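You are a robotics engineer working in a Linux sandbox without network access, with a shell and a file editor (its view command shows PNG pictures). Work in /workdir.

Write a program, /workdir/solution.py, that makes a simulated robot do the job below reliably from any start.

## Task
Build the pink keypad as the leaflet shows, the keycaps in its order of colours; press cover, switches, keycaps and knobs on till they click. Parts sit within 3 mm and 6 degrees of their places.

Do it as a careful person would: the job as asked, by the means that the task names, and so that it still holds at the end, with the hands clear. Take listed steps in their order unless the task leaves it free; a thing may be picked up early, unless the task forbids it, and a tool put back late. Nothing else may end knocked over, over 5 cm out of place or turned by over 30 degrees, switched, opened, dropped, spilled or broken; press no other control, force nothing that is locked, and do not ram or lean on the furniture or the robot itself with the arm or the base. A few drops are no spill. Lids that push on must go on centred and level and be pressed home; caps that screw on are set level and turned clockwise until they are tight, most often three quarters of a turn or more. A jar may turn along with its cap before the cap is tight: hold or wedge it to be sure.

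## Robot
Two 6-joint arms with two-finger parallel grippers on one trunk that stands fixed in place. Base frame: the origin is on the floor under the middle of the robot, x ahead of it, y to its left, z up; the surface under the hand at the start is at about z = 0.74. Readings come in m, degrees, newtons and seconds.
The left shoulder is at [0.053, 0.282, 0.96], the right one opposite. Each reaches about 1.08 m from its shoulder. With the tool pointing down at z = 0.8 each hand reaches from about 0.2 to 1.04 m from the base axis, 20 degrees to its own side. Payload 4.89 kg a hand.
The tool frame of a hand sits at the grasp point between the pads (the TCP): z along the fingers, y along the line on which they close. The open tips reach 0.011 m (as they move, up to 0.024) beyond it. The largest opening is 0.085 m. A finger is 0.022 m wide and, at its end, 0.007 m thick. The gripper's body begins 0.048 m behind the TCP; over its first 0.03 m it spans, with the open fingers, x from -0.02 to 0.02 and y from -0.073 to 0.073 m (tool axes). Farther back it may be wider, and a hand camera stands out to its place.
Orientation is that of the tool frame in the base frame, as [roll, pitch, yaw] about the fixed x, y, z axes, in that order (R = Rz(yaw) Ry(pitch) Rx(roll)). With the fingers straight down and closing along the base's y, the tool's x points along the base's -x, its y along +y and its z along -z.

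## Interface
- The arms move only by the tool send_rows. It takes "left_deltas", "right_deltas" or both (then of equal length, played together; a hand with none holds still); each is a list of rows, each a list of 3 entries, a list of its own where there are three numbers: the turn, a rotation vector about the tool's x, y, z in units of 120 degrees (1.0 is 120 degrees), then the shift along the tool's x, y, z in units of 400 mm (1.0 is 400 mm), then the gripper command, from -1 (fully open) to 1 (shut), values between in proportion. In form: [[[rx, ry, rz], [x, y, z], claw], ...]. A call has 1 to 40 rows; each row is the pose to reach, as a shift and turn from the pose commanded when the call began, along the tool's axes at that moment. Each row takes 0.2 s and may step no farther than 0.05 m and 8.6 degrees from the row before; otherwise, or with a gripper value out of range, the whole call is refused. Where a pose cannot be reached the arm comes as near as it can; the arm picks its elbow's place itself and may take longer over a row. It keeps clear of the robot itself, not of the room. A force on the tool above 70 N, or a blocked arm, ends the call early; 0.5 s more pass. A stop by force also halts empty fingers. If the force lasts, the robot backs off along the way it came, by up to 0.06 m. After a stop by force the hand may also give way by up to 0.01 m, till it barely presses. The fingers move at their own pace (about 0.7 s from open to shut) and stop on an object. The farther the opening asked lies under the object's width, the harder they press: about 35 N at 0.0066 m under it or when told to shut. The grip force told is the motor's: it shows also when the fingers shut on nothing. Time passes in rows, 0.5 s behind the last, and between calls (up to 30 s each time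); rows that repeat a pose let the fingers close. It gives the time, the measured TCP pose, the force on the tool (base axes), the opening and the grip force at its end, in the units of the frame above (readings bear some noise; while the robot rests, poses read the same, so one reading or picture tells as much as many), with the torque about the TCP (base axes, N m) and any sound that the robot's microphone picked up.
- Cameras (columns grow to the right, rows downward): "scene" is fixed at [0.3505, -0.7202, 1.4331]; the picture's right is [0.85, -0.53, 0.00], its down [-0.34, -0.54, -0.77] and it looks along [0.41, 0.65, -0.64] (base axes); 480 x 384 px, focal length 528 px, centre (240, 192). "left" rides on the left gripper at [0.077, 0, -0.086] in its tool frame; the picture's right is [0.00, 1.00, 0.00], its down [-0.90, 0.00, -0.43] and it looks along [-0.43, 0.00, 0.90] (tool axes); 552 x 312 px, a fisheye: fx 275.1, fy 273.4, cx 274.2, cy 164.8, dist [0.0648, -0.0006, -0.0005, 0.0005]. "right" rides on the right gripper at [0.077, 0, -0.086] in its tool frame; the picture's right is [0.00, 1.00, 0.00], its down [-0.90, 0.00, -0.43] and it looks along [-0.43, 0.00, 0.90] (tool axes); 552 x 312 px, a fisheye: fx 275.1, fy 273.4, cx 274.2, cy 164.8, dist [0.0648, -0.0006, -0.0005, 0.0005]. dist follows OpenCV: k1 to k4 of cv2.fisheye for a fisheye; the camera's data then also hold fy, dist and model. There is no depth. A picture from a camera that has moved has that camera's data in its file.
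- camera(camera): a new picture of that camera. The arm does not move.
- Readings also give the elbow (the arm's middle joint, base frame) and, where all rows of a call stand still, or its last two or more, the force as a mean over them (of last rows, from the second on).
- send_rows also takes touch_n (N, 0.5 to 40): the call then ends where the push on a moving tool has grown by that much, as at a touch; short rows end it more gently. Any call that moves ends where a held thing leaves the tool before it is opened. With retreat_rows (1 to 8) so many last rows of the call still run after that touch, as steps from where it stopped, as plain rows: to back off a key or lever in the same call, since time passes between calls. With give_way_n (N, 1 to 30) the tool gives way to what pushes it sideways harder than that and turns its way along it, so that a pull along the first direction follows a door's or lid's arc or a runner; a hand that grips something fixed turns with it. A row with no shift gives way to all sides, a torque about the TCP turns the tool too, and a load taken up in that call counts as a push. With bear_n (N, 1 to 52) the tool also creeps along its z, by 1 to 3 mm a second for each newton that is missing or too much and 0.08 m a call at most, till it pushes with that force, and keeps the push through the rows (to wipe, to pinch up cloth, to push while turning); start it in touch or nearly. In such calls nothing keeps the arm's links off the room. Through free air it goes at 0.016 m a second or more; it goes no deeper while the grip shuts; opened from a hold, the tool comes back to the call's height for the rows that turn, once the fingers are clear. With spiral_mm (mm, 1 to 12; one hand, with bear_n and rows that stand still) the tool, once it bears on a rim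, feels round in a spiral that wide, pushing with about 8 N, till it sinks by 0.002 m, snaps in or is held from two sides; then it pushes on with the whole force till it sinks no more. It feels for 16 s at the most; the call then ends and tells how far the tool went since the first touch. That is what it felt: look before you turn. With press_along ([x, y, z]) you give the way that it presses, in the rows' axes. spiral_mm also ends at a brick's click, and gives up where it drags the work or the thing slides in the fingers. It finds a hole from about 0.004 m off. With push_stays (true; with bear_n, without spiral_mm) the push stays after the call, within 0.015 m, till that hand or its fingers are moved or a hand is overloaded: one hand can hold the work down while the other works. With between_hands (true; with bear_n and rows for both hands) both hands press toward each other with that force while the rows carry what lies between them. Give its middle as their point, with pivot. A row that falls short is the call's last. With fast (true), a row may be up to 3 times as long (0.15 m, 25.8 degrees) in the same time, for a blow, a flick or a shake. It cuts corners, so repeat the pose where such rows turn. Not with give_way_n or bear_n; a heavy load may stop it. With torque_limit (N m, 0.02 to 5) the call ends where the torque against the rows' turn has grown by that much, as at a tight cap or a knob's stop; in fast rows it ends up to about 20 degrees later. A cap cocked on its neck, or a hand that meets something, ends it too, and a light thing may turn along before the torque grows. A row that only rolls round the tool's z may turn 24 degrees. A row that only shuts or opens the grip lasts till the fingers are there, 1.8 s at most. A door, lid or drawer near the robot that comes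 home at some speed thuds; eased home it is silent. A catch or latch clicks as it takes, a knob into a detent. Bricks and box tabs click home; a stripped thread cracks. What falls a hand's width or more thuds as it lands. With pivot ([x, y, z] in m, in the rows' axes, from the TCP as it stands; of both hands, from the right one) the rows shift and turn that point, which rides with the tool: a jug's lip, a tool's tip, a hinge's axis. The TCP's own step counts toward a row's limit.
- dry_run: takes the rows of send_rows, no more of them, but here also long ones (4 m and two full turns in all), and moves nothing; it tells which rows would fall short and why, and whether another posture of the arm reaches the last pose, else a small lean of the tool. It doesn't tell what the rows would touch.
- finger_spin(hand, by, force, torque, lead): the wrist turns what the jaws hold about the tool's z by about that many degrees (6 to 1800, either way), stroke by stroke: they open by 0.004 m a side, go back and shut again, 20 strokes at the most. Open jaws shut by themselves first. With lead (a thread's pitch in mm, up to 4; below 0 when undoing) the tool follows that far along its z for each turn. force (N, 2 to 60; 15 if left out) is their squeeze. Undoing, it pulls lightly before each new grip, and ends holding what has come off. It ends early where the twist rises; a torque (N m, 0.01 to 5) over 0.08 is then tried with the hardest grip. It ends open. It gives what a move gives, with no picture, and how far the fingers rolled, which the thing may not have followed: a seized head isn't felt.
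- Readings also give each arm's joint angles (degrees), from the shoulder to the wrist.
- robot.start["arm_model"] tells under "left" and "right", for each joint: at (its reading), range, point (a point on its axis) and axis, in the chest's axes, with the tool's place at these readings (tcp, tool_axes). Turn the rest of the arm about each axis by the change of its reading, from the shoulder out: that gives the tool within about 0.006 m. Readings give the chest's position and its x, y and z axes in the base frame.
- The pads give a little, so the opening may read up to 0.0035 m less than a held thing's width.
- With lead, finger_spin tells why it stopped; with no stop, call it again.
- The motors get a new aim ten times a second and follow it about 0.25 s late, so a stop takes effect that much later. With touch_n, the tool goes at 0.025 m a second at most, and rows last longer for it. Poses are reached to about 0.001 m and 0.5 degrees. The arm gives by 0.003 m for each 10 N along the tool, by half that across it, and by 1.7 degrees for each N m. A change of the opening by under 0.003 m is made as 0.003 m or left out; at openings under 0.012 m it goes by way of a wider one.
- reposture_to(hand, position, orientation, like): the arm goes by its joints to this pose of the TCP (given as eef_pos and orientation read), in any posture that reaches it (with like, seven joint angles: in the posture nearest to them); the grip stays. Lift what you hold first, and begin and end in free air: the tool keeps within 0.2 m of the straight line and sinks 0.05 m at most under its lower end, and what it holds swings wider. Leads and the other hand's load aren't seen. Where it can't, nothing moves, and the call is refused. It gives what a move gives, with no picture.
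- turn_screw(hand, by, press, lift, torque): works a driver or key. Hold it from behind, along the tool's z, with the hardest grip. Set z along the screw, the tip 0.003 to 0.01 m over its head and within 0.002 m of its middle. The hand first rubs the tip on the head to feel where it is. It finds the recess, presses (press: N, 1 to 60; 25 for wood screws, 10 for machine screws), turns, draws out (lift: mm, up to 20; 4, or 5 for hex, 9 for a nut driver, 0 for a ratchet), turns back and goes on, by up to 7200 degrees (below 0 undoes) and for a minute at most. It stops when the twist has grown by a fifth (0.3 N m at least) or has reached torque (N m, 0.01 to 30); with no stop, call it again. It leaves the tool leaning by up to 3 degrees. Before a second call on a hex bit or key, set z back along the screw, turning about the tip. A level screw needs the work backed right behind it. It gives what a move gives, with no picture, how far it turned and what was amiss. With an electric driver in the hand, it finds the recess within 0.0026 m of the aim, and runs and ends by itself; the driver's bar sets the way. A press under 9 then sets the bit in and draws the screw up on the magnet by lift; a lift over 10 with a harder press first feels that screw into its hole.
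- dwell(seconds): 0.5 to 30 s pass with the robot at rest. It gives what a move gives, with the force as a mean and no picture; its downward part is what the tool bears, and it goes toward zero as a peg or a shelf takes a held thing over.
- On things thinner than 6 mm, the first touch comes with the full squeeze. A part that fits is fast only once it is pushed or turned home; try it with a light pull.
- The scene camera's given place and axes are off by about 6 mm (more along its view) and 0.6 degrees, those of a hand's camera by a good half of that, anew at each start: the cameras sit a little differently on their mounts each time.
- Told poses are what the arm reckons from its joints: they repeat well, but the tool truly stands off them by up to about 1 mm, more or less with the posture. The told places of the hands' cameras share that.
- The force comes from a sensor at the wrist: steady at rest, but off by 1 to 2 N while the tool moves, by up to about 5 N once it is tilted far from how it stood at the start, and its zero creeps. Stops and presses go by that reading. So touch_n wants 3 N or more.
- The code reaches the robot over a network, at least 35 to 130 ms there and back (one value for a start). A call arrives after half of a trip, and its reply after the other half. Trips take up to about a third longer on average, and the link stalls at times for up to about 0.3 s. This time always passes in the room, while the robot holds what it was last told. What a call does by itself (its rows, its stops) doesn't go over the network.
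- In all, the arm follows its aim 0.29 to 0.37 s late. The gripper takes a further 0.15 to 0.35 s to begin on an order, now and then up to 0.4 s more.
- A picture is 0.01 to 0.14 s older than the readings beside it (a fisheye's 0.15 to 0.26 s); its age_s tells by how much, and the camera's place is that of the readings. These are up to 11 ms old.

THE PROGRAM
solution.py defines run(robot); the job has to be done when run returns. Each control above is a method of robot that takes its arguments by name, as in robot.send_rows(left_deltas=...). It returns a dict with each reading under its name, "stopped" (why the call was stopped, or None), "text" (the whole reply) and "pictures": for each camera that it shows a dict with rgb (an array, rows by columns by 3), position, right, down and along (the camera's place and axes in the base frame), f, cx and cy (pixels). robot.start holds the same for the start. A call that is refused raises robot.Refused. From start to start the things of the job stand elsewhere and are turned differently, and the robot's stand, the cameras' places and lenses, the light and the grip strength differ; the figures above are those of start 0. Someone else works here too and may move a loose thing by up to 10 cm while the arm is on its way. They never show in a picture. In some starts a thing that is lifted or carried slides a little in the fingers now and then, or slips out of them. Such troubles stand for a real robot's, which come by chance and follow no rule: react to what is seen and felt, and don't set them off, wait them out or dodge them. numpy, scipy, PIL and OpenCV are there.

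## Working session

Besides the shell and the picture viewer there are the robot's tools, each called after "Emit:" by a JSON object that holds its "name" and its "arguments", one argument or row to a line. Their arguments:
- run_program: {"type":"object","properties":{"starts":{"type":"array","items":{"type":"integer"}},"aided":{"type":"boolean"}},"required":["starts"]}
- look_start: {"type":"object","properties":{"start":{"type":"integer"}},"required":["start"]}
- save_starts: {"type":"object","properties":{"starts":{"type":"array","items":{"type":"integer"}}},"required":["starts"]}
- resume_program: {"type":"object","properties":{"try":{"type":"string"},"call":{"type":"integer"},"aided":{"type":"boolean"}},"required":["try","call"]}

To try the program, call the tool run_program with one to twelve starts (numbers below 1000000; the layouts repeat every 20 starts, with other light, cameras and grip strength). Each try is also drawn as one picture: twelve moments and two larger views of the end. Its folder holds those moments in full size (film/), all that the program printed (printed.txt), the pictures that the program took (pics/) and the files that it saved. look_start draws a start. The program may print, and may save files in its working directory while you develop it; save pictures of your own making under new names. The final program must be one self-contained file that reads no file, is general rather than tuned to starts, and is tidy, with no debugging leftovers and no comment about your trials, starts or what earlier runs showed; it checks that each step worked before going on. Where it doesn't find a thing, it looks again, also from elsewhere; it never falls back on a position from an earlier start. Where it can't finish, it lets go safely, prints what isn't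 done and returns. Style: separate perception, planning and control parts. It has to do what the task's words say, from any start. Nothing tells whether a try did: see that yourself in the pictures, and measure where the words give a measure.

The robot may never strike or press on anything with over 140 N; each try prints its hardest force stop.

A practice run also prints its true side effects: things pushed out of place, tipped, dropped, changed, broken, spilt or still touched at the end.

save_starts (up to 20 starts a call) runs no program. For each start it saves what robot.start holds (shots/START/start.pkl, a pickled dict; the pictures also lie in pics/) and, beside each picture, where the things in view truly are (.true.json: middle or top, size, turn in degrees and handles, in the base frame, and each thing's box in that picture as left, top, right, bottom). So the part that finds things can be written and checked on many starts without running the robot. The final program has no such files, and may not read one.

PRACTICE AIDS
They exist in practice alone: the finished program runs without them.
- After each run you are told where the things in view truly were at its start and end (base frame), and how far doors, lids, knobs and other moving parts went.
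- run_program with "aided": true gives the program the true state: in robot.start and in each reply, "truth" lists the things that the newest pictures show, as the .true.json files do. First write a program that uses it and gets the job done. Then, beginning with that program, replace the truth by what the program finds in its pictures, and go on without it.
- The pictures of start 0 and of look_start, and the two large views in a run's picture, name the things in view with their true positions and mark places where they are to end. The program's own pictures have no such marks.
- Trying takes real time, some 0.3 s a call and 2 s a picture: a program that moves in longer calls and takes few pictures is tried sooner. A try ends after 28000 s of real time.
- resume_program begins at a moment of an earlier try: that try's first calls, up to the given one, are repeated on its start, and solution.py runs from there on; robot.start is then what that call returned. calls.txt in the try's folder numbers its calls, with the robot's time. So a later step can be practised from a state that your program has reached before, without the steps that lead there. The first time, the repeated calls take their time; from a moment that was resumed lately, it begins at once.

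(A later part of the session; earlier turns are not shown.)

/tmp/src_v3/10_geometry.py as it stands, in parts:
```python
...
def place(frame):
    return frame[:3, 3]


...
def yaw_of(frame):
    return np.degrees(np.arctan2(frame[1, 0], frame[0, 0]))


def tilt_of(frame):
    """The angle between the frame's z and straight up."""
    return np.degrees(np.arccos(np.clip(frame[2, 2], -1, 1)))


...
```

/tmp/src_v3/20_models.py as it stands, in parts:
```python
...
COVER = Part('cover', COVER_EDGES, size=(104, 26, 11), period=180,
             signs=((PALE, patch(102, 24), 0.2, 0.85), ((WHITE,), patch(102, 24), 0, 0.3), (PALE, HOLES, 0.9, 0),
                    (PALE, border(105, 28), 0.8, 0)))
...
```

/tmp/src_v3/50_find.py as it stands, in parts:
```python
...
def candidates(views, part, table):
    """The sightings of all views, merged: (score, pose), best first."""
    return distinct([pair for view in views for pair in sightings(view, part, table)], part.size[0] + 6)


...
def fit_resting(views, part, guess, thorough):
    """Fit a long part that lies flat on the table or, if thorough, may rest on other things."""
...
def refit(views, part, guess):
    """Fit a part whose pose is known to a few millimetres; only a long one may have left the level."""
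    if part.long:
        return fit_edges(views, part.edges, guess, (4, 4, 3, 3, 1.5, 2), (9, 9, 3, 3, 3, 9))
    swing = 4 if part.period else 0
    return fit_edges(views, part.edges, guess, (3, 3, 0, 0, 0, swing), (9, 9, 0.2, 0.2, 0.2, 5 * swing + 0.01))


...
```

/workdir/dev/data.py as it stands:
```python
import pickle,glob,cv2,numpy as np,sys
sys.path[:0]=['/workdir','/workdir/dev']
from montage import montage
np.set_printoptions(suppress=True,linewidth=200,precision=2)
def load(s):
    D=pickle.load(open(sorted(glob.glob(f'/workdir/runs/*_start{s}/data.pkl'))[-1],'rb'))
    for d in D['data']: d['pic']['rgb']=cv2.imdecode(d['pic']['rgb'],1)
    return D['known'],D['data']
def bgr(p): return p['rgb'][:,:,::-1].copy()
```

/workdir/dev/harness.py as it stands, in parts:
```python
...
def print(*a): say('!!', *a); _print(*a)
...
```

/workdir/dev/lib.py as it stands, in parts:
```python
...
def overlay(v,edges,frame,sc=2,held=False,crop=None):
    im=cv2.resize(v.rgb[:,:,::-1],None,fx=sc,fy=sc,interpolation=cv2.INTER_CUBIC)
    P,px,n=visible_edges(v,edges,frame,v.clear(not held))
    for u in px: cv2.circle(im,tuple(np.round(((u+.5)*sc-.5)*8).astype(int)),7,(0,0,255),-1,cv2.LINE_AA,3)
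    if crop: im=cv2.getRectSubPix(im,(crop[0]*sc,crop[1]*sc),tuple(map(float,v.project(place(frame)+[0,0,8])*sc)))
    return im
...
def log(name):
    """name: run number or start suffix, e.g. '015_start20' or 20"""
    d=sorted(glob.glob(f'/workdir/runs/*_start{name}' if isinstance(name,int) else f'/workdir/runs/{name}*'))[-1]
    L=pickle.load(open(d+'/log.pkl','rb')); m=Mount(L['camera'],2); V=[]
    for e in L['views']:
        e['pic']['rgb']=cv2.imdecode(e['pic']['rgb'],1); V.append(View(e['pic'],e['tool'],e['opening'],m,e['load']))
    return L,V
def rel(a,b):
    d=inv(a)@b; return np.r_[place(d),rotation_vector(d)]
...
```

Emit:
{"name": "run_program", "arguments": {
  "starts": [72,73,74,75,76,77,78,79],
  "aided": true
}}

```text
start 72: the program ran to its end; ended at 1944 s after 1107 calls; force stops 0; side effects: none; picture: runs/032_start72/film.png
truly, at the start (base frame, m): keypad case middle [0.716, -0.18, 0.75], turned -86.0 degrees; keypad battery middle [0.824, -0.194, 0.745], turned 61.0 degrees; keypad board middle [0.609, -0.15, 0.761], turned 72.0 degrees; keypad cover middle [0.619, -0.178, 0.746], turned -89.0 degrees; key switch middle [0.663, 0.224, 0.748], turned -91.0 degrees; white keycap middle [0.502, -0.21, 0.745], turned -100.0 degrees; key switch middle [0.686, -0.005, 0.748], turned -138.0 degrees; yellow keycap middle [0.857, -0.4, 0.745], turned -6.0 degrees; key switch middle [0.722, 0.018, 0.748], turned -176.0 degrees; teal keycap middle [0.895, -0.422, 0.745], turned -29.0 degrees; key switch middle [0.619, 0.156, 0.748], turned -140.0 degrees; purple keycap middle [0.544, -0.322, 0.745], turned -21.0 degrees; key switch middle [0.488, -0.056, 0.748], turned 162.0 degrees; red keycap middle [0.833,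 -0.271, 0.745], turned 13.0 degrees; key switch middle [0.801, -0.097, 0.748], turned 169.0 degrees; green keycap middle [0.45, -0.327, 0.745], turned 41.0 degrees
truly, at the end (base frame, m): keypad case middle [0.717, -0.181, 0.75], turned -86.0 degrees; keypad battery middle [0.72, -0.18, 0.75], turned -86.0 degrees; keypad board middle [0.719, -0.18, 0.766], turned -86.0 degrees; keypad cover middle [0.72, -0.18, 0.758], turned -86.0 degrees; key switch middle [0.722, -0.213, 0.766], turned -87.0 degrees; white keycap middle [0.729, -0.11, 0.769], turned 122.0 degrees; key switch middle [0.718, -0.147, 0.766], turned -176.0 degrees; yellow keycap middle [0.56, 0.01, 0.745], turned -64.0 degrees; key switch middle [0.723, -0.235, 0.766], turned 4.0 degrees; teal keycap middle [0.895, -0.422, 0.745], turned -29.0 degrees; key switch middle [0.721, -0.191, 0.766], turned -177.0 degrees; purple keycap middle [0.544, -0.322, 0.745], turned -21.0 degrees; key switch middle [0.719, -0.169, 0.766], turned -177.0 degrees; red keycap middle [0.833, -0.271, 0.745], turned 13.0 degrees; key switch middle [0.716, -0.125, 0.766], turned 93.0 degrees; green keycap middle [0.45, -0.327, 0.745], turned 41.0 degrees
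battery: injected
switch: injected
switch: injected
switch: injected
white keycap: injected
white keycap: the fingers did not close on it
white keycap: the fingers did not close on it
white keycap: the fingers did not close on it
white keycap: the fingers did not close on it
white keycap: the fingers did not close on it
white keycap: the fingers met something
white keycap: the fingers did not close on it
Stopped because the white keycap would not go in. Not done: white keycap, yellow keycap, teal keycap, purple keycap, red keycap, green keycap, knob, knob.
END done 9 real 1088

start 73: the program ran to its end; ended at 2627 s after 1428 calls; force stops 0; side effects: none; picture: runs/032_start73/film.png
truly, at the start (base frame, m): keypad case middle [0.651, -0.122, 0.75], turned 90.0 degrees; keypad battery middle [0.605, -0.391, 0.745], turned -96.0 degrees; keypad board middle [0.553, 0.137, 0.75], turned -174.0 degrees; keypad cover middle [0.562, -0.108, 0.746], turned -92.0 degrees; key switch middle [0.759, 0.13, 0.748], turned 63.0 degrees; white keycap middle [0.789, -0.322, 0.745], turned -109.0 degrees; key switch middle [0.45, 0.046, 0.748], turned 19.0 degrees; yellow keycap middle [0.5, -0.101, 0.745], turned 123.0 degrees; key switch middle [0.629, 0.041, 0.748], turned -132.0 degrees; teal keycap middle [0.505, -0.224, 0.745], turned 63.0 degrees; key switch middle [0.772, -0.211, 0.748], turned 168.0 degrees; purple keycap middle [0.564, -0.293, 0.745], turned 163.0 degrees; key switch middle [0.725, -0.256, 0.748], turned -24.0 degrees; red keycap middle [0.655, -0.266, 0.745], turned -86.0 degrees; key switch middle [0.458, 0.158, 0.748], turned -6.0 degrees; green keycap middle [0.696, -0.299, 0.745], turned -137.0 degrees
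truly, at the end (base frame, m): keypad case middle [0.65, -0.122, 0.75], turned 91.0 degrees; keypad battery middle [0.648, -0.122, 0.75], turned -89.0 degrees; keypad board middle [0.648, -0.122, 0.766], turned 91.0 degrees; keypad cover middle [0.648, -0.122, 0.758], turned 91.0 degrees; key switch middle [0.648, -0.133, 0.766], turned -179.0 degrees; white keycap middle [0.789, -0.322, 0.745], turned -109.0 degrees; key switch middle [0.649, -0.155, 0.766], turned 1.0 degrees; yellow keycap middle [0.44, -0.045, 0.745], turned -139.0 degrees; key switch middle [0.648, -0.111, 0.766], turned 92.0 degrees; teal keycap middle [0.505, -0.224, 0.745], turned 63.0 degrees; key switch middle [0.647, -0.089, 0.766], turned 91.0 degrees; purple keycap middle [0.564, -0.293, 0.745], turned 163.0 degrees; key switch middle [0.708, -0.172, 0.748], turned -132.0 degrees; red keycap middle [0.655, -0.266, 0.745], turned -86.0 degrees; key switch middle [0.649, -0.177, 0.766], turned 91.0 degrees; green keycap middle [0.696, -0.299, 0.745], turned -137.0 degrees
yellow keycap: injected
switch: injected
switch: injected
switch: injected
switch: the fingers met something
switch: the fingers met something
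switch: the fingers met something
switch: the fingers met something
switch: the fingers met something
switch: it slipped out of the fingers
switch: the fingers met something
switch: the fingers met something
switch: the fingers met something
switch: the fingers met something
switch: the fingers met something
switch: the fingers met something
switch: the fingers met something
switch: the fingers met something
Stopped because the switch would not go in. Not done: switch, white keycap, yellow keycap, teal keycap, purple keycap, red keycap, green keycap, knob, knob.
END done 8 real 1386

start 74: the program ran to its end; ended at 1731 s after 1014 calls; force stops 0; side effects: none; picture: runs/032_start74/film.png
truly, at the start (base frame, m): keypad case middle [0.597, -0.106, 0.75], turned -90.0 degrees; keypad battery middle [0.608, -0.309, 0.745], turned 33.0 degrees; keypad board middle [0.71, 0.128, 0.762], turned 119.0 degrees; keypad cover middle [0.512, -0.144, 0.746], turned 93.0 degrees; key switch middle [0.448, -0.022, 0.748], turned -4.0 degrees; white keycap middle [0.381, -0.286, 0.745], turned 139.0 degrees; key switch middle [0.396, -0.097, 0.748], turned 125.0 degrees; yellow keycap middle [0.666, -0.018, 0.745], turned -54.0 degrees; key switch middle [0.393, 0.09, 0.748], turned 47.0 degrees; teal keycap middle [0.657, -0.158, 0.745], turned 76.0 degrees; key switch middle [0.712, -0.088, 0.748], turned -55.0 degrees; purple keycap middle [0.719, -0.316, 0.745], turned 67.0 degrees; key switch middle [0.434, 0.02, 0.748], turned 90.0 degrees; red keycap middle [0.394, -0.208, 0.745], turned -32.0 degrees; key switch middle [0.563, 0.139, 0.748], turned -51.0 degrees; green keycap middle [0.533, -0.28, 0.745], turned 146.0 degrees
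truly, at the end (base frame, m): keypad case middle [0.598, -0.105, 0.75], turned -90.0 degrees; keypad battery middle [0.6, -0.105, 0.75], turned -90.0 degrees; keypad board middle [0.601, -0.105, 0.766], turned -90.0 degrees; keypad cover middle [0.6, -0.105, 0.758], turned -90.0 degrees; key switch middle [0.6, -0.072, 0.766], turned 0.0 degrees; white keycap middle [0.6, -0.05, 0.775], turned -41.0 degrees; key switch middle [0.6, -0.16, 0.766], turned 90.0 degrees; yellow keycap middle [0.6, -0.072, 0.775], turned -101.0 degrees; key switch middle [0.6, -0.116, 0.766], turned -90.0 degrees; teal keycap middle [0.6, -0.094, 0.775], turned 47.0 degrees; key switch middle [0.6, -0.094, 0.766], turned -90.0 degrees; purple keycap middle [0.6, -0.116, 0.775], turned 21.0 degrees; key switch middle [0.6, -0.05, 0.766], turned -91.0 degrees; red keycap middle [0.6, -0.138, 0.775], turned 138.0 degrees; key switch middle [0.6, -0.138, 0.766], turned -90.0 degrees; green keycap middle [0.6, -0.16, 0.775], turned 146.0 degrees
yellow keycap: injected
yellow keycap: injected
teal keycap: injected
purple keycap: injected
red keycap: injected
knob: injected
knob: injected
END done 17 real 991

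start 75: the program ran to its end; ended at 744 s after 471 calls; force stops 0; side effects: none; picture: runs/032_start75/film.png
truly, at the start (base frame, m): keypad case middle [0.673, 0.029, 0.75], turned -93.0 degrees; keypad battery middle [0.785, -0.255, 0.745], turned -33.0 degrees; keypad board middle [0.59, 0.225, 0.75], turned -153.0 degrees; keypad cover middle [0.579, -0.034, 0.746], turned -86.0 degrees; key switch middle [0.456, 0.071, 0.748], turned 142.0 degrees; white keycap middle [0.762, -0.125, 0.745], turned -93.0 degrees; key switch middle [0.741, -0.013, 0.748], turned 89.0 degrees; yellow keycap middle [0.712, -0.295, 0.745], turned 11.0 degrees; key switch middle [0.747, 0.276, 0.748], turned -99.0 degrees; teal keycap middle [0.652, -0.244, 0.745], turned 42.0 degrees; key switch middle [0.588, -0.201, 0.748], turned 175.0 degrees; purple keycap middle [0.646, -0.201, 0.745], turned -171.0 degrees; key switch middle [0.5, -0.034, 0.748], turned 40.0 degrees; red keycap middle [0.727, -0.176, 0.745], turned -134.0 degrees; key switch middle [0.448, -0.026, 0.748], turned 20.0 degrees; green keycap middle [0.496, 0.006, 0.745], turned 13.0 degrees
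truly, at the end (base frame, m): keypad case middle [0.673, 0.029, 0.75], turned -93.0 degrees; keypad battery middle [0.676, 0.029, 0.75], turned -93.0 degrees; keypad board middle [0.675, 0.029, 0.766], turned -93.0 degrees; keypad cover middle [0.74, 0.027, 0.753], turned -86.0 degrees; key switch middle [0.456, 0.071, 0.748], turned 142.0 degrees; white keycap middle [0.762, -0.125, 0.745], turned -93.0 degrees; key switch middle [0.742, -0.013, 0.748], turned 90.0 degrees; yellow keycap middle [0.474, -0.12, 0.745], turned 30.0 degrees; key switch middle [0.747, 0.276, 0.748], turned -99.0 degrees; teal keycap middle [0.652, -0.244, 0.745], turned 42.0 degrees; key switch middle [0.588, -0.201, 0.748], turned 175.0 degrees; purple keycap middle [0.646, -0.201, 0.745], turned -171.0 degrees; key switch middle [0.5, -0.034, 0.748], turned 40.0 degrees; red keycap middle [0.727, -0.176, 0.745], turned -134.0 degrees; key switch middle [0.448, -0.026, 0.748], turned 20.0 degrees; green keycap middle [0.496, 0.006, 0.745], turned 13.0 degrees
board: injected
yellow keycap: injected
cover: injected
cover: the fingers met something
cover: the fingers met something
cover: the fingers met something
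cover: the fingers met something
cover: the fingers met something
cover: the fingers met something
Stopped because the cover would not go in. Not done: cover, switch, switch, switch, switch, switch, switch, white keycap, yellow keycap, teal keycap, purple keycap, red keycap, green keycap, knob, knob.
END done 2 real 474

start 76: the program ran to its end; ended at 2964 s after 1660 calls; force stops 0; side effects: none; picture: runs/032_start76/film.png
truly, at the start (base frame, m): keypad case middle [0.612, -0.15, 0.75], turned -90.0 degrees; keypad battery middle [0.538, -0.295, 0.745], turned -9.0 degrees; keypad board middle [0.433, -0.066, 0.75], turned -135.0 degrees; keypad cover middle [0.446, -0.163, 0.746], turned 39.0 degrees; key switch middle [0.55, 0.098, 0.748], turned -122.0 degrees; white keycap middle [0.534, -0.379, 0.745], turned -136.0 degrees; key switch middle [0.597, 0.075, 0.748], turned -178.0 degrees; yellow keycap middle [0.604, -0.015, 0.745], turned -120.0 degrees; key switch middle [0.434, 0.117, 0.748], turned -109.0 degrees; teal keycap middle [0.605, -0.347, 0.745], turned 123.0 degrees; key switch middle [0.672, -0.242, 0.748], turned -140.0 degrees; purple keycap middle [0.71, -0.409, 0.745], turned -159.0 degrees; key switch middle [0.681, -0.158, 0.748], turned -148.0 degrees; red keycap middle [0.479, -0.443, 0.745], turned 134.0 degrees; key switch middle [0.655, 0.099, 0.748], turned -87.0 degrees; green keycap middle [0.721, -0.365, 0.745], turned 109.0 degrees
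truly, at the end (base frame, m): keypad case middle [0.612, -0.15, 0.75], turned -90.0 degrees; keypad battery middle [0.615, -0.15, 0.75], turned 90.0 degrees; keypad board middle [0.614, -0.15, 0.766], turned -90.0 degrees; keypad cover middle [0.614, -0.15, 0.758], turned 90.0 degrees; key switch middle [0.614, -0.139, 0.766], turned -90.0 degrees; white keycap middle [0.547, -0.481, 0.745], turned -150.0 degrees; key switch middle [0.614, -0.183, 0.766], turned 180.0 degrees; yellow keycap middle [0.401, -0.015, 0.745], turned -35.0 degrees; key switch middle [0.614, -0.095, 0.766], turned 90.0 degrees; teal keycap middle [0.621, -0.351, 0.745], turned 125.0 degrees; key switch middle [0.623, -0.035, 0.747], turned -97.0 degrees; purple keycap middle [0.71, -0.409, 0.745], turned -159.0 degrees; key switch middle [0.614, -0.161, 0.766], turned 0.0 degrees; red keycap middle [0.479, -0.443, 0.745], turned 134.0 degrees; key switch middle [0.614, -0.117, 0.766], turned -90.0 degrees; green keycap middle [0.721, -0.365, 0.745], turned 109.0 degrees
battery: injected
battery: it slipped out of the fingers
battery: the fingers did not close on it
battery: the fingers did not close on it
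board: injected
yellow keycap: injected
yellow keycap: it slipped out of the fingers
switch: it slipped out of the fingers
switch: injected
switch: the fingers did not close on it
switch: the fingers did not close on it
switch: the fingers did not close on it
switch: the fingers did not close on it
switch: the fingers did not close on it
switch: the fingers did not close on it
Stopped because no switch was found. Not done: switch, white keycap, yellow keycap, teal keycap, purple keycap, red keycap, green keycap, knob, knob.
END done 8 real 1650

start 77: the program ran to its end; ended at 512 s after 338 calls; force stops 0; side effects: none; picture: runs/032_start77/film.png
truly, at the start (base frame, m): keypad case middle [0.601, -0.034, 0.75], turned -94.0 degrees; keypad battery middle [0.7, -0.255, 0.745], turned -140.0 degrees; keypad board middle [0.403, 0.202, 0.75], turned 100.0 degrees; keypad cover middle [0.468, -0.247, 0.746], turned 15.0 degrees; key switch middle [0.737, -0.046, 0.748], turned 172.0 degrees; white keycap middle [0.419, -0.097, 0.745], turned 138.0 degrees; key switch middle [0.513, 0.167, 0.748], turned 44.0 degrees; yellow keycap middle [0.707, -0.101, 0.745], turned -25.0 degrees; key switch middle [0.566, 0.177, 0.748], turned 80.0 degrees; teal keycap middle [0.638, -0.269, 0.745], turned -157.0 degrees; key switch middle [0.672, 0.143, 0.748], turned 107.0 degrees; purple keycap middle [0.747, -0.138, 0.745], turned -174.0 degrees; key switch middle [0.475, 0.203, 0.748], turned -131.0 degrees; red keycap middle [0.736, -0.34, 0.745], turned -103.0 degrees; key switch middle [0.377, 0.163, 0.748], turned 135.0 degrees; green keycap middle [0.696, -0.141, 0.745], turned -170.0 degrees
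truly, at the end (base frame, m): keypad case middle [0.601, -0.034, 0.75], turned -94.0 degrees; keypad battery middle [0.603, -0.034, 0.75], turned 86.0 degrees; keypad board middle [0.604, -0.035, 0.766], turned -94.0 degrees; keypad cover middle [0.542, -0.031, 0.746], turned -95.0 degrees; key switch middle [0.737, -0.046, 0.748], turned 172.0 degrees; white keycap middle [0.419, -0.097, 0.745], turned 138.0 degrees; key switch middle [0.513, 0.167, 0.748], turned 44.0 degrees; yellow keycap middle [0.49, -0.037, 0.745], turned -100.0 degrees; key switch middle [0.566, 0.177, 0.748], turned 80.0 degrees; teal keycap middle [0.638, -0.269, 0.745], turned -157.0 degrees; key switch middle [0.672, 0.143, 0.748], turned 107.0 degrees; purple keycap middle [0.747, -0.138, 0.745], turned -174.0 degrees; key switch middle [0.475, 0.203, 0.748], turned -131.0 degrees; red keycap middle [0.736, -0.34, 0.745], turned -103.0 degrees; key switch middle [0.377, 0.163, 0.748], turned 135.0 degrees; green keycap middle [0.696, -0.141, 0.745], turned -170.0 degrees
cover: injected
cover: the fingers met something
cover: the fingers met something
cover: the fingers met something
cover: the fingers met something
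cover: the fingers met something
cover: the fingers met something
cover: the fingers met something
Stopped because the cover would not go in. Not done: cover, switch, switch, switch, switch, switch, switch, white keycap, yellow keycap, teal keycap, purple keycap, red keycap, green keycap, knob, knob.
END done 2 real 333

start 78: the program ran to its end; ended at 954 s after 516 calls; force stops 0; side effects: none; picture: runs/032_start78/film.png
truly, at the start (base frame, m): keypad case middle [0.605, -0.101, 0.75], turned -92.0 degrees; keypad battery middle [0.64, -0.292, 0.745], turned -3.0 degrees; keypad board middle [0.642, 0.118, 0.75], turned 48.0 degrees; keypad cover middle [0.523, -0.131, 0.746], turned -85.0 degrees; key switch middle [0.476, 0.159, 0.748], turned -139.0 degrees; white keycap middle [0.62, -0.343, 0.745], turned 126.0 degrees; key switch middle [0.515, 0.105, 0.748], turned -70.0 degrees; yellow keycap middle [0.708, -0.259, 0.745], turned -2.0 degrees; key switch middle [0.726, -0.13, 0.748], turned -95.0 degrees; teal keycap middle [0.486, -0.357, 0.745], turned -174.0 degrees; key switch middle [0.601, -0.256, 0.748], turned 24.0 degrees; purple keycap middle [0.437, -0.093, 0.745], turned 18.0 degrees; key switch middle [0.419, 0.021, 0.748], turned -180.0 degrees; red keycap middle [0.503, -0.311, 0.745], turned 80.0 degrees; key switch middle [0.717, -0.084, 0.748], turned 55.0 degrees; green keycap middle [0.787, -0.383, 0.745], turned 180.0 degrees
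truly, at the end (base frame, m): keypad case middle [0.605, -0.101, 0.75], turned -92.0 degrees; keypad battery middle [0.607, -0.101, 0.75], turned -92.0 degrees; keypad board middle [0.608, -0.101, 0.766], turned -92.0 degrees; keypad cover middle [0.628, -0.102, 0.763], turned -92.0 degrees; key switch middle [0.476, 0.159, 0.748], turned -139.0 degrees; white keycap middle [0.62, -0.343, 0.745], turned 126.0 degrees; key switch middle [0.515, 0.105, 0.748], turned -70.0 degrees; yellow keycap middle [0.425, -0.185, 0.745], turned -86.0 degrees; key switch middle [0.726, -0.13, 0.748], turned -95.0 degrees; teal keycap middle [0.486, -0.357, 0.745], turned -174.0 degrees; key switch middle [0.601, -0.256, 0.748], turned 24.0 degrees; purple keycap middle [0.437, -0.093, 0.745], turned 18.0 degrees; key switch middle [0.419, 0.021, 0.748], turned -180.0 degrees; red keycap middle [0.503, -0.311, 0.745], turned 80.0 degrees; key switch middle [0.717, -0.084, 0.748], turned 55.0 degrees; green keycap middle [0.787, -0.383, 0.745], turned 180.0 degrees
battery: injected
board: injected
yellow keycap: injected
cover: injected
cover: the fingers did not close on it
Stopped because no cover was found. Not done: cover, switch, switch, switch, switch, switch, switch, white keycap, yellow keycap, teal keycap, purple keycap, red keycap, green keycap, knob, knob.
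END done 2 real 680

start 79: the program ran to its end; ended at 1922 s after 1133 calls; force stops 0; side effects: none; picture: runs/032_start79/film.png
truly, at the start (base frame, m): keypad case middle [0.648, -0.05, 0.75], turned -94.0 degrees; keypad battery middle [0.728, -0.16, 0.745], turned 58.0 degrees; keypad board middle [0.606, 0.152, 0.75], turned -12.0 degrees; keypad cover middle [0.517, -0.035, 0.746], turned 84.0 degrees; key switch middle [0.573, 0.251, 0.748], turned 81.0 degrees; white keycap middle [0.47, -0.305, 0.745], turned 168.0 degrees; key switch middle [0.471, 0.147, 0.748], turned 72.0 degrees; yellow keycap middle [0.609, -0.286, 0.745], turned -84.0 degrees; key switch middle [0.583, -0.121, 0.748], turned -93.0 degrees; teal keycap middle [0.567, -0.172, 0.745], turned -113.0 degrees; key switch middle [0.635, 0.244, 0.748], turned -102.0 degrees; purple keycap middle [0.397, -0.247, 0.745], turned -31.0 degrees; key switch middle [0.62, 0.082, 0.748], turned 102.0 degrees; red keycap middle [0.443, -0.004, 0.745], turned 77.0 degrees; key switch middle [0.504, 0.294, 0.748], turned 175.0 degrees; green keycap middle [0.588, 0.046, 0.745], turned 108.0 degrees
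truly, at the end (base frame, m): keypad case middle [0.648, -0.049, 0.75], turned -93.0 degrees; keypad battery middle [0.65, -0.049, 0.75], turned -94.0 degrees; keypad board middle [0.65, -0.05, 0.766], turned -93.0 degrees; keypad cover middle [0.65, -0.049, 0.758], turned 87.0 degrees; key switch middle [0.651, -0.038, 0.766], turned -3.0 degrees; white keycap middle [0.5, 0.08, 0.745], turned 96.0 degrees; key switch middle [0.649, -0.06, 0.766], turned -93.0 degrees; yellow keycap middle [0.399, 0.08, 0.745], turned -88.0 degrees; key switch middle [0.652, -0.016, 0.766], turned -94.0 degrees; teal keycap middle [0.567, -0.172, 0.745], turned -113.0 degrees; key switch middle [0.653, 0.006, 0.766], turned 176.0 degrees; purple keycap middle [0.397, -0.247, 0.745], turned -31.0 degrees; key switch middle [0.647, -0.104, 0.766], turned 86.0 degrees; red keycap middle [0.443, -0.004, 0.745], turned 77.0 degrees; key switch middle [0.648, -0.082, 0.766], turned 87.0 degrees; green keycap middle [0.585, 0.047, 0.745], turned 107.0 degrees
cover: injected
cover: something lies in its seat
cover: the arm was stopped: stopped in row 8 (right hand): the held thing left the tool; the commanded pose is now the measured one
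cover: it slipped out of the fingers
switch: injected
switch: injected
switch: injected
white keycap: injected
white keycap: it did not click
white keycap: it did not click
white keycap: it did not click
white keycap: it did not click
white keycap: it did not click
white keycap: it did not click
white keycap: it did not click
Stopped because the white keycap would not go in. Not done: white keycap, yellow keycap, teal keycap, purple keycap, red keycap, green keycap, knob, knob.
END done 9 real 1105
```

```bash
cd /workdir; python3 dev/rep.py 032 | sed 's/\(sw| \)\+/sw.. /g; s/\(..ke| \)\+/ke.. /g; s/<c\([0-9]*\) v\([0-9]*\) [a-z ]*: \([a-z]* [a-z]*\)[^>]*>/<c\1 v\2 \3>/g' | cut -c1-700
```

```text
032_start72 
  INJ(battery c56) S n6 [T.85 t0/e1 t0 v36] SP laid(0.75 1.0) ba| rest(board 0.79 751 1) laid(0.62 1.1) bo| rest(cover 0.67 740 1) F T rest(cover 0.68 740 2) co| 
  INJ(switch c255) S n5 [T.46 t99/e1 t99 v100] [T.47 t99/e2 t99 v105] [T.43 t0/e1 t0 v110] sw.. SP sw.. 
  INJ(switch c393) S n0 [K.60 t6/e2 t0 v141] [K.53 t5/e1 t0 v145] [T.46 t0/e0 t0 v150] SP sw.. 
  INJ(switch c512) PRESSF S n5 [T.44 t99/e2 t99 v174] [T.44 t0/e0 t0 v199] sw.. none(v204) none(v205) 
  INJ(keycap c647) PRESSF S n2 [T.48 t180/e241 t3 v221] [K.41 t14/e26 t3 v225] [K.37 t22/e41 t3 v229] [K.36 t1/e164 t3 v233] <c712 v233 did not> S n1 [T.47 t180/e241 t3 v246] [K.43 t23/e26 t3 v250] [K.35 t24/e56 t3 v254] [K.37 t0/e165 t3 v258] <c772 v258 did not> S n7 [T.47 t180/e241 t3 v271] [K.42 t25/e27 t3 v283] [K.35 t16/e25 t3 v287] [K.34 t97/e108 t3 v291] <c850 v291 did not> S n3 [T.48 t180/e241 t3 v304] [K.43 t21/e27 t3 v308] [K.36 t27/e24 t3 v312] [K.35 t39/e112 t3 v316] <c910 v316 did not> S n1 [T.47 t180/e241 t3 v329] [K.43 t17/e26 t3 v333] [K.36 t18/e24 t3 v337] [K.37 t2/e167 t3 v341] <c970 v341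 did not> S n10 [T.47 t180/e241 t3 v354] [K.44 t25/e27 t3 v366] [K.37 t30/e25 t3 v370] 
032_start73 laid(0.72 1.1) ba| laid(0.60 0.6) bo| rest(cover 0.77 739 1) 
  INJ(keycap c119) S n1 [T.68 t0/e0 t0 v55] F T co| 
  INJ(switch c216) S n3 [T.49 t99/e1 t99 v81] [T.46 t0/e1 t0 v86] sw.. 
  INJ(switch c316) S n0 [K.71 t94/e2 t99 v113] [T.45 t0/e1 t0 v122] sw.. 
  INJ(switch c432) S n4 [T.40 t0/e2 t0 v145] <c507 v165 met something> S n3 [T.40 t0/e1 t0 v178] <c568 v192 met something> S n1 [T.39 t0/e1 t0 v205] <c629 v219 met something> S n3 [T.40 t0/e2 t0 v232] <c705 v252 met something> S n4 [T.31 t136/e2 t0 v265] <c762 v277 met something> S n1 [T.39 t0/e1 t0 v290] 
  DROP(c828) <c828 v305 it slipped> PRESSF S n3 [T.40 t0/e1 t0 v318] [K.69 t170/e2 t136 v332] [K.70 t131/e1 t136 v336] [T.44 t99/e1 t75 v341] [T.37 t0/e1 t0 v346] sw.. <c968 v352 met something> S n5 [T.39 t0/e2 t0 v365] <c1029 v379 met something> S n1 [T.41 t0/e1 t0 v392] <c1090 v406 met something> S n3 [T.41 t0/e1 t0 v419] <c1166 v439 met something> S n4 [T.39 t0/e1 t0 v452] <c1227 v466 met something> S n1 [T.40 t0/e1 t0 v479] <c1288 v493 met something> S n4 [T.40 t0/e1 t0 v506] <c1364 v526 met something> S n4 [T.41 t0/e1 t0 v539] <c1425 v553 met something> <c1425 v553 Stopped because the switch would not go in. Not done: switch, white keycap, yellow keyc> <c1428 v553 END done 8 real 1386>
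032_start74 laid(0.87 1.0) ba| rest(board 0.89 752 8) rest(board 0.89 752 7) laid(0.64 1.3) bo| 
  INJ(keycap c128) S n6 [T.65 t0/e1 t0 v56] [T.72 t0/e0 t0 v69] T F co| sw.. SP sw.. none(v104) ke.. 
  INJ(keycap c405) PRESSF S n4 [K.70 t92/e1 t90 v136] [T.69 t90/e1 t90 v149] [T.72 t0/e1 t0 v154] ke.. 
  INJ(keycap c550) S n3 [T.52 t0/e0 t0 v173] ke.. 
  INJ(keycap c616) S n1 [T.77 t180/e1 t180 v196] [T.60 t90/e0 t90 v201] [T.65 t0/e1 t0 v206] ke.. 
  INJ(keycap c714) S n4 [T.72 t0/e1 t0 v225] ke.. 
  INJ(knob c815) S n2 [K.35 t154 true? v256] [K.56 t3 true? v260] [K.35 t65 true? v264] [T.73 t0 true? v269] kn| 
  INJ(knob c908) S n7 [K.34 t116 true? v292] [K.54 t2 true? v296] [K.34 t78 true? v300] [T.74 t0 true? v305] kn| <c1014 v313 END done 17 real 991>
032_start75 laid(0.84 1.3) ba| 
  INJ(board c87) S rest(board 0.88 748 24) rest(board 0.88 748 24) laid(0.63 1.6) bo| F 
  INJ(keycap c165) S n2 [T.57 t0/e1 t0 v72] [T.61 t0/e1 t0 v77] F T 
  INJ(cover c260) PRESSF S rest(cover 0.99 748 16) rest(cover 0.99 748 16) <c299 v101 met something> S rest(cover 0.99 748 18) rest(cover 0.99 748 16) <c333 v116 met something> S rest(cover 0.97 749 17) rest(cover 0.99 748 16) <c367 v131 met something> S rest(cover 1.00 748 17) rest(cover 0.99 748 16) <c401 v146 met something> S rest(cover 1.00 748 18) rest(cover 0.98 748 16) <c435 v161 met something> S rest(cover 0.94 748 19) rest(cover 0.98 748 16) <c469 v176 met something> <c469 v176 Stopped because the cover would not go in. Not done: cover, switch, switch, switch, swi> <c471 v176 END done 2 real 474>
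032_start76 
  INJ(battery c59) S n3 [T.32 t90/e147 t8 v40] [T.45 t180/e158 t8 v44] [K.67 t13/e2 t8 v52] [K.58 t3/e4 t8 v56] S S n0 S n3 [T.37 t180/e145 t8 v100] [T.46 t180/e158 t8 v104] 
  DROP(c251) <c251 v108 it slipped> S n15 [T.50 t180/e273 t8 v121] [T.51 t180/e107 t8 v125] <c292 v125 did not> S n14 [T.50 t180/e276 t8 v138] [T.51 t180/e276 t8 v142] [T.49 t180/e108 t8 v146] [T.51 t180/e299 t8 v154] <c368 v154 did not> S n17 [T.38 t180/e331 t8 v167] [T.49 t180/e300 t8 v174] [K.66 t0/e2 t8 v182] [K.52 t0/e6 t8 v186] [T.78 t0/e2 t0 v191] laid(0.84 0.6) ba| rest(board 0.79 741 1) 
  INJ(board c497) S rest(board 0.70 740 0) rest(board 0.74 740 0) laid(0.67 1.1) bo| F 
  INJ(keycap c570) S n1 [T.59 t90/e1 t2 v238] [T.66 t0/e0 t0 v246] 
  DROP(c632) <c632 v248 it slipped> S n1 [T.79 t180/e0 t180 v261] [T.68 t90/e1 t90 v267] [T.67 t0/e0 t0 v272] T F co| 
  DROP(c763) <c763 v284 it slipped> S n10 [T.53 t99/e1 t99 v297] [T.53 t99/e1 t99 v301] [T.52 t99/e1 t99 v306] [T.45 t0/e0 t0 v311] 
  INJ(switch c845) S n8 [T.42 t136/e2 t136 v326] [T.54 t99/e1 t99 v330] [T.45 t0/e0 t0 v337] SP sw.. SP sw.. SP sw.. S S n7 [T.44 t136/e2 t136 v379] <c1061 v379 did not> S n6 [T.43 t136/e2 t136 v392] [K.42 t173/e2 t136 v400] <c1128 v408 did not> S n5 [T.42 t136/e2 t136 v421] [K.42 t175/e1 t136 v425] <c1187 v433 did not> S n7 [T.43 t136/e2 t136 v446] [K.43 t178/e3 t136 v450] S S n10 [T.42 t136/e2 t136 v480] <c1291 v480 did not> S n9 [T.42 t136/e2 t136 v493] [K.42 t177/e2 t136 v497] S S n7 [T.41 t136/e3 t136 v527] <c1396 v527 did not> S n7 [T.42 t136/e2 t136 v540] [K.42 t178/e2 t136 v544] S S n5 [T.40 t180/e1 t136 v574] <c1501 v574 did not> S n8 [T.41 t136/e3 t136 v587] [K.44 t179/e2 t136 v591
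032_start77 laid(0.76 1.6) ba| laid(0.65 0.4) bo| T F 
  INJ(cover c150) PRESSF S <c180 v57 met something> S <c206 v68 met something> S <c233 v80 met something> S <c258 v91 met something> S <c284 v102 met something> S <c311 v114 met something> S <c336 v125 met something> <c336 v125 Stopped because the cover would not go in. Not done: cover, switch, switch, switch, swi> <c338 v125 END done 2 real 333>
032_start78 
  INJ(battery c61) S n2 [K.65 t26/e4 t27 v39] [K.66 t23/e2 t27 v43] [T.85 t0/e2 t0 v52] laid(0.83 0.7) ba| 
  INJ(board c167) S rest(board 0.64 746 20) rest(board 0.87 750 32) laid(0.65 0.6) bo| F 
  INJ(keycap c241) S n1 [T.71 t0/e1 t0 v100] [T.73 t0/e1 t0 v105] F T 
  INJ(cover c328) S rest(cover 0.34 748 17) rest(cover 0.62 757 33) none(v127) S rest(cover 0.29 733 21) rest(cover 0.64 757 32) none(v141) S rest(cover 0.41 755 3) rest(cover 0.38 771 12) <c419 v156 did not> S rest(cover 0.40 740 1) rest(cover 0.48 744 5) none(v170) S S S rest(cover 0.39 741 1) rest(cover 0.45 744 4) none(v202) <c514 v202 Stopped because no cover was found. Not done: cover, switch, switch, switch, switch, sw> <c516 v202 END done 2 real 680>
032_start79 laid(0.77 1.1) ba| laid(0.65 0.8) bo| T F none(v46) S 
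  INJ(cover c175) S rest(cover 0.62 748 9) rest(cover 0.72 751 8) <c214 v73 something lies> S S rest(cover 0.99 746 12) rest(cover 1.00 745 12) 
  DROP(c283) <c283 v101 the arm> <c284 v101 it slipped> S rest(cover 0.98 758 8) rest(cover 0.99 758 8) rest(cover 0.00 743 4) PRESST co| 
  INJ(switch c381) PRESSF S n3 [T.44 t99/e1 t99 v145] [T.49 t0/e1 t0 v149] [T.40 t99/e1 t99 v153] [K.39 t99/e1 t99 v157] [T.35 t0/e1 t0 v170] sw.. SP sw.. 
  INJ(switch c529) PRESSF S n5 [K.68 t131/e1 t136 v194] [T.44 t99/e1 t99 v207] [T.47 t0/e1 t0 v212] sw.. 
  INJ(switch c672) PRESSF S n9 [T.53 t76/e1 t75 v236] [T.44 t0/e1 t0 v241] sw.. 
  INJ(keycap c776) S n6 [T.64 t0/e1 t0 v264] [T.32 t90/e137 t0 v268] PRESSF <c844 v272 it did> [T.67 t0/e0 t0 v277] PRESSF <c891 v281 it did> [T.67 t0/e1 t0 v286] PRESSF <c936 v290 it did> [T.67 t0/e1 t0 v295] PRESSF <c984 v299 it did> [T.67 t0/e1 t0 v304] PRESSF <c1029 v308 it did> [T.67 t0/e0 t0 v313] PRESSF <c1077 v317 it did> [T.67 t0/e1 t0 v322] PRESSF <c1125 v326 it did> <c1125 v326 Stopped because the white keycap would not go in. Not done: white keycap, yellow keycap> <c1133 v327 END done 9 real 1105>
```

```bash
cd /workdir && grep -B6 -m1 "met something" runs/032_start73/trace.txt | cut -c1-200; echo; grep -E "catches|cover" runs/032_start76/trace.txt | cut -c1-170; echo; grep -E "catches|cover|INJ|left the" runs/032_start79/trace.txt | head -30 | cut -c1-170; cat > dev/t.py <<'E'
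from lib import *
ims=[]
for s,i in ((72,223),(73,164),(75,100),(76,378),(77,56),(78,125)):
    L,V=log(s); im=V[i].rgb[:,:,::-1].copy(); cv2.putText(im,str(s),(5,20),0,.7,(0,0,255),2); ims.append(im)
cv2.imwrite('/workdir/viz/a.png',np.vstack([np.hstack(ims[i:i+2]) for i in (0,2,4)]))
E
rm -f viz/a.png; cd dev; python3 t.py
```

```text
[842 c492 v159] fit_fallen K q0.26 t1 true e16 t0 at [ 651.3  -160.03  780.51]
[863 c501 v163] fit_fallen K q0.19 t123 true e45 t0 at [646.2  -67.11 758.46]
[867 c503 v164] close_estimate switch [ 707.56 -172.98  739.53] yaw 50.1 tilt 0.0 moved 1.3 true d[0.44 0.98] foot 0.74 tilt 0
[867 c503 v164] best_grip yaw 140 makeshift 0 strain 0
[870 c506 v165] refit q 0.62 d [ 0.08 -0.14 -0.01] r [-0.03 -0.02 -3.49]
[872 c507 v165]    send {'touch_n': 5} z 778.3 err [-0.36 -0.33 -8.98] F [-0.2, -0.7, -0.1] w 25.9 stop
[872 c507 v165] !! switch: the fingers met something

[1004 c559 v224] fit_resting cover q 0.93 z 743 tilt 2 False
[1025 c569 v225] catches False yaw 132
[1127 c631 v248] fit_resting cover q 0.92 z 742 tilt 2 False
[1272 c708 v274] fit_resting cover q 0.93 z 744 tilt 2 False
[1294 c718 v275] catches True yaw 132
[1309 c726 v276] catches False yaw -48
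[1319 c732 v277] fit_resting cover q 0.93 z 744 tilt 2 False
[1322 c734 v278] close_estimate cover [395.02 156.11 743.51] yaw 132.0 tilt 1.9 moved 0.7 true d[-0.02 -0.11] foot 0.74 tilt 2
[1355 c754 v282] install === cover 0 done

[188 c115 v40] fit_resting cover q 1.00 z 739 tilt 1 False
[209 c124 v41] catches True yaw 83
[229 c134 v42] catches False yaw -97
[239 c140 v43] fit_resting cover q 1.00 z 739 tilt 1 False
[242 c142 v44] close_estimate cover [517.09 -34.76 740.11] yaw 83.3 tilt 0.1 moved 0.3 true d[-0.09 -0.24] foot 0.74 tilt 0
[246 c147 v46] close_estimate cover NONE at [517.09 -34.76 740.11]
[269 c165 v55] fit_resting cover q 1.00 z 740 tilt 0 False
[275 c167 v56] close_estimate cover [ 488.54 -129.01  740.04] yaw 84.3 tilt 0.2 moved 0.2 true d[0.46 0.01] foot 0.74 tilt 0
[288 c175 v57] !! INJECT cover
[288 c175 v57] !! cover: injected
[311 c194 v66] fit_resting cover q 0.62 z 748 tilt 9 False
[322 c200 v69] fit_resting cover q 0.72 z 751 tilt 8 True
[334 c202 v70] close_estimate cover [ 556.59 -105.06  751.02] yaw 22.5 tilt 8.4 moved 0.3 true d[19.41  8.06] foot 0.739 tilt 9
[352 c214 v73] !! cover: something lies in its seat
[416 c265 v95] fit_resting cover q 0.99 z 746 tilt 12 False
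[435 c274 v99] fit_resting cover q 1.00 z 745 tilt 12 True
[437 c276 v100] close_estimate cover [519.03  59.97 745.16] yaw -35.7 tilt 11.6 moved 0.2 true d[-1.03 -1.97] foot 0.74 tilt 12
[448 c283 v101]    send {} z 817.6 err [ 13.84 -27.17  -1.42] F [0.3, 0.5, -0.8] w 16.8 stop stopped in row 8 (right hand): the held thing left the tool; the commanded po
[448 c283 v101] !! cover: the arm was stopped: stopped in row 8 (right hand): the held thing left the tool; the commanded pose is now the measured one
[449 c284 v101] !! cover: it slipped out of the fingers
[473 c304 v110] fit_resting cover q 0.98 z 758 tilt 8 False
[491 c312 v114] fit_resting cover q 0.99 z 758 tilt 8 True
[493 c314 v115] close_estimate cover [630.17 -11.53 757.89] yaw -70.2 tilt 8.1 moved 0.3 true d[-1.17 -0.47] foot 0.749 tilt 8
[495 c316 v116] close_estimate cover [630.33 -11.21 758.  ] yaw -70.2 tilt 8.2 moved 0.4 true d[-1.33 -0.79] foot 0.749 tilt 8
[526 c334 v121] fit_resting cover q 0.00 z 743 tilt 4 False
[534 c340 v124] fit_resting cover q 1.00 z 740 tilt 0 True
[538 c342 v125] close_estimate cover [ 400.16 -150.31  739.84] yaw -159.5 tilt 0.1 moved 0.4 true d[-0.16 -0.69] foot 0.74 tilt 0
[585 c370 v129] install === cover 0 done
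[604 c381 v132] !! INJECT switch
[878 c529 v181] !! INJECT switch
```

View /workdir/viz/a.png

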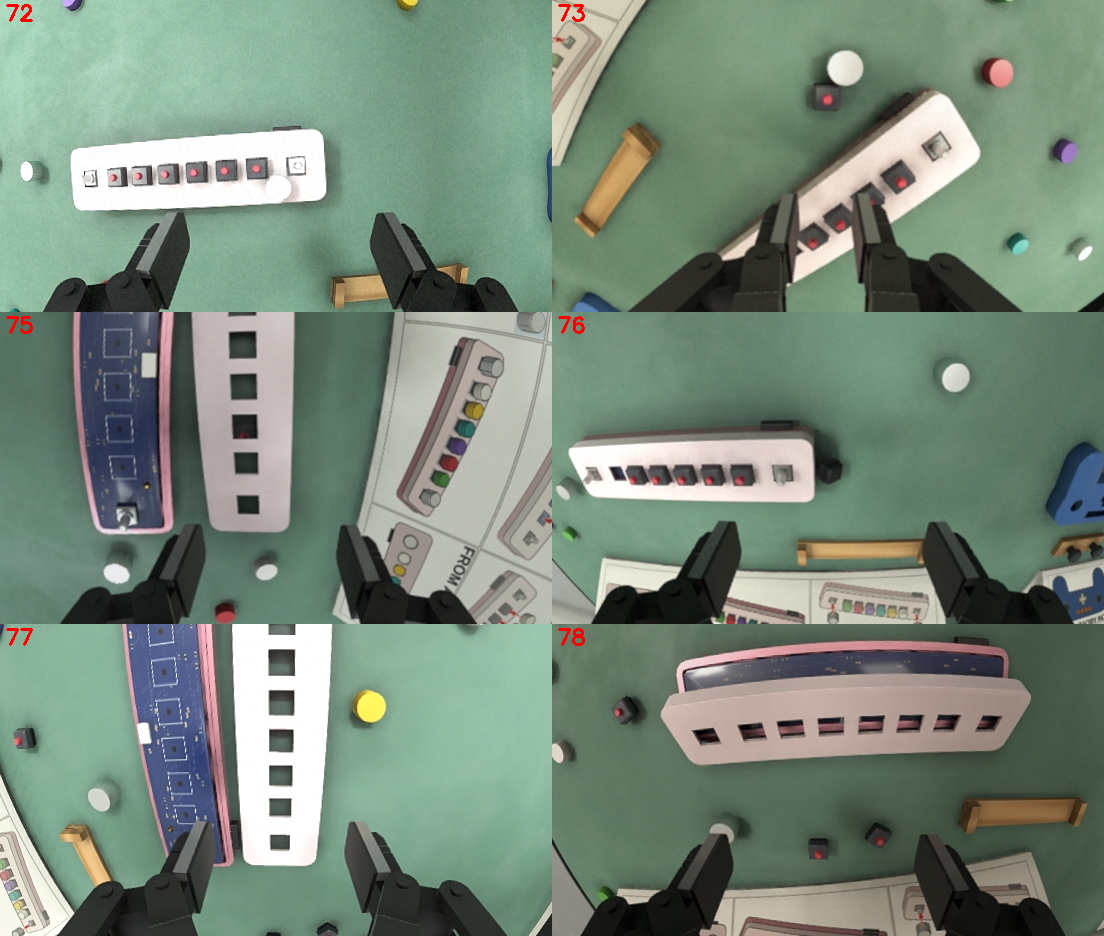

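```bash
cd /workdir && cat > dev/t.py <<'E'
from lib import *
import time
L,V=log(78)
ims=[]
for i in (123,124,125,126,127):
    T=[t for t in L['views'][i]['truth'] if 'cover' in t['name']]
    if i==125: print(T)
t=T[0]
c=candidates(V[114:123],COVER,L['table']); print([(round(s,2),place(w).round(),round(yaw_of(w))) for s,w in c])
t0=time.time(); f=fit_resting(V[123:127],COVER,c[0][1],True); print(f.quality,place(f.pose),tilt_of(f.pose),yaw_of(f.pose),time.time()-t0)
g=refit([V[127]],COVER,f.pose); print(g.quality,rel(f.pose,g.pose))
ims=[overlay(V[i],COVER.edges,f.pose,2,crop=(300,200)) for i in (123,125,126,127)]
cv2.imwrite('/workdir/viz/a.png',np.vstack([np.hstack(ims[i:i+2]) for i in (0,2)]))
E
rm -f viz/a.png; cd dev; python3 t.py
```

```text
[{'name': 'keypad cover', 'centre': [0.625, -0.102, 0.763], 'size': [0.208, 0.052, 0.011], 'yaw': -92.0, 'tilt': 33, 'foot_top_z': [0.744, 0.781]}]
[(0.26, array([ 622., -172.,  740.]), 85), (0.24, array([630., -32., 740.]), 85)]
0.6248534583821805 [ 620.78 -145.54  757.47] 32.54921943569583 88.42072676053262 19.536643743515015
0.4028776978417266 [ 0.82  0.23  1.37 -0.7  -4.01  0.7 ]
```

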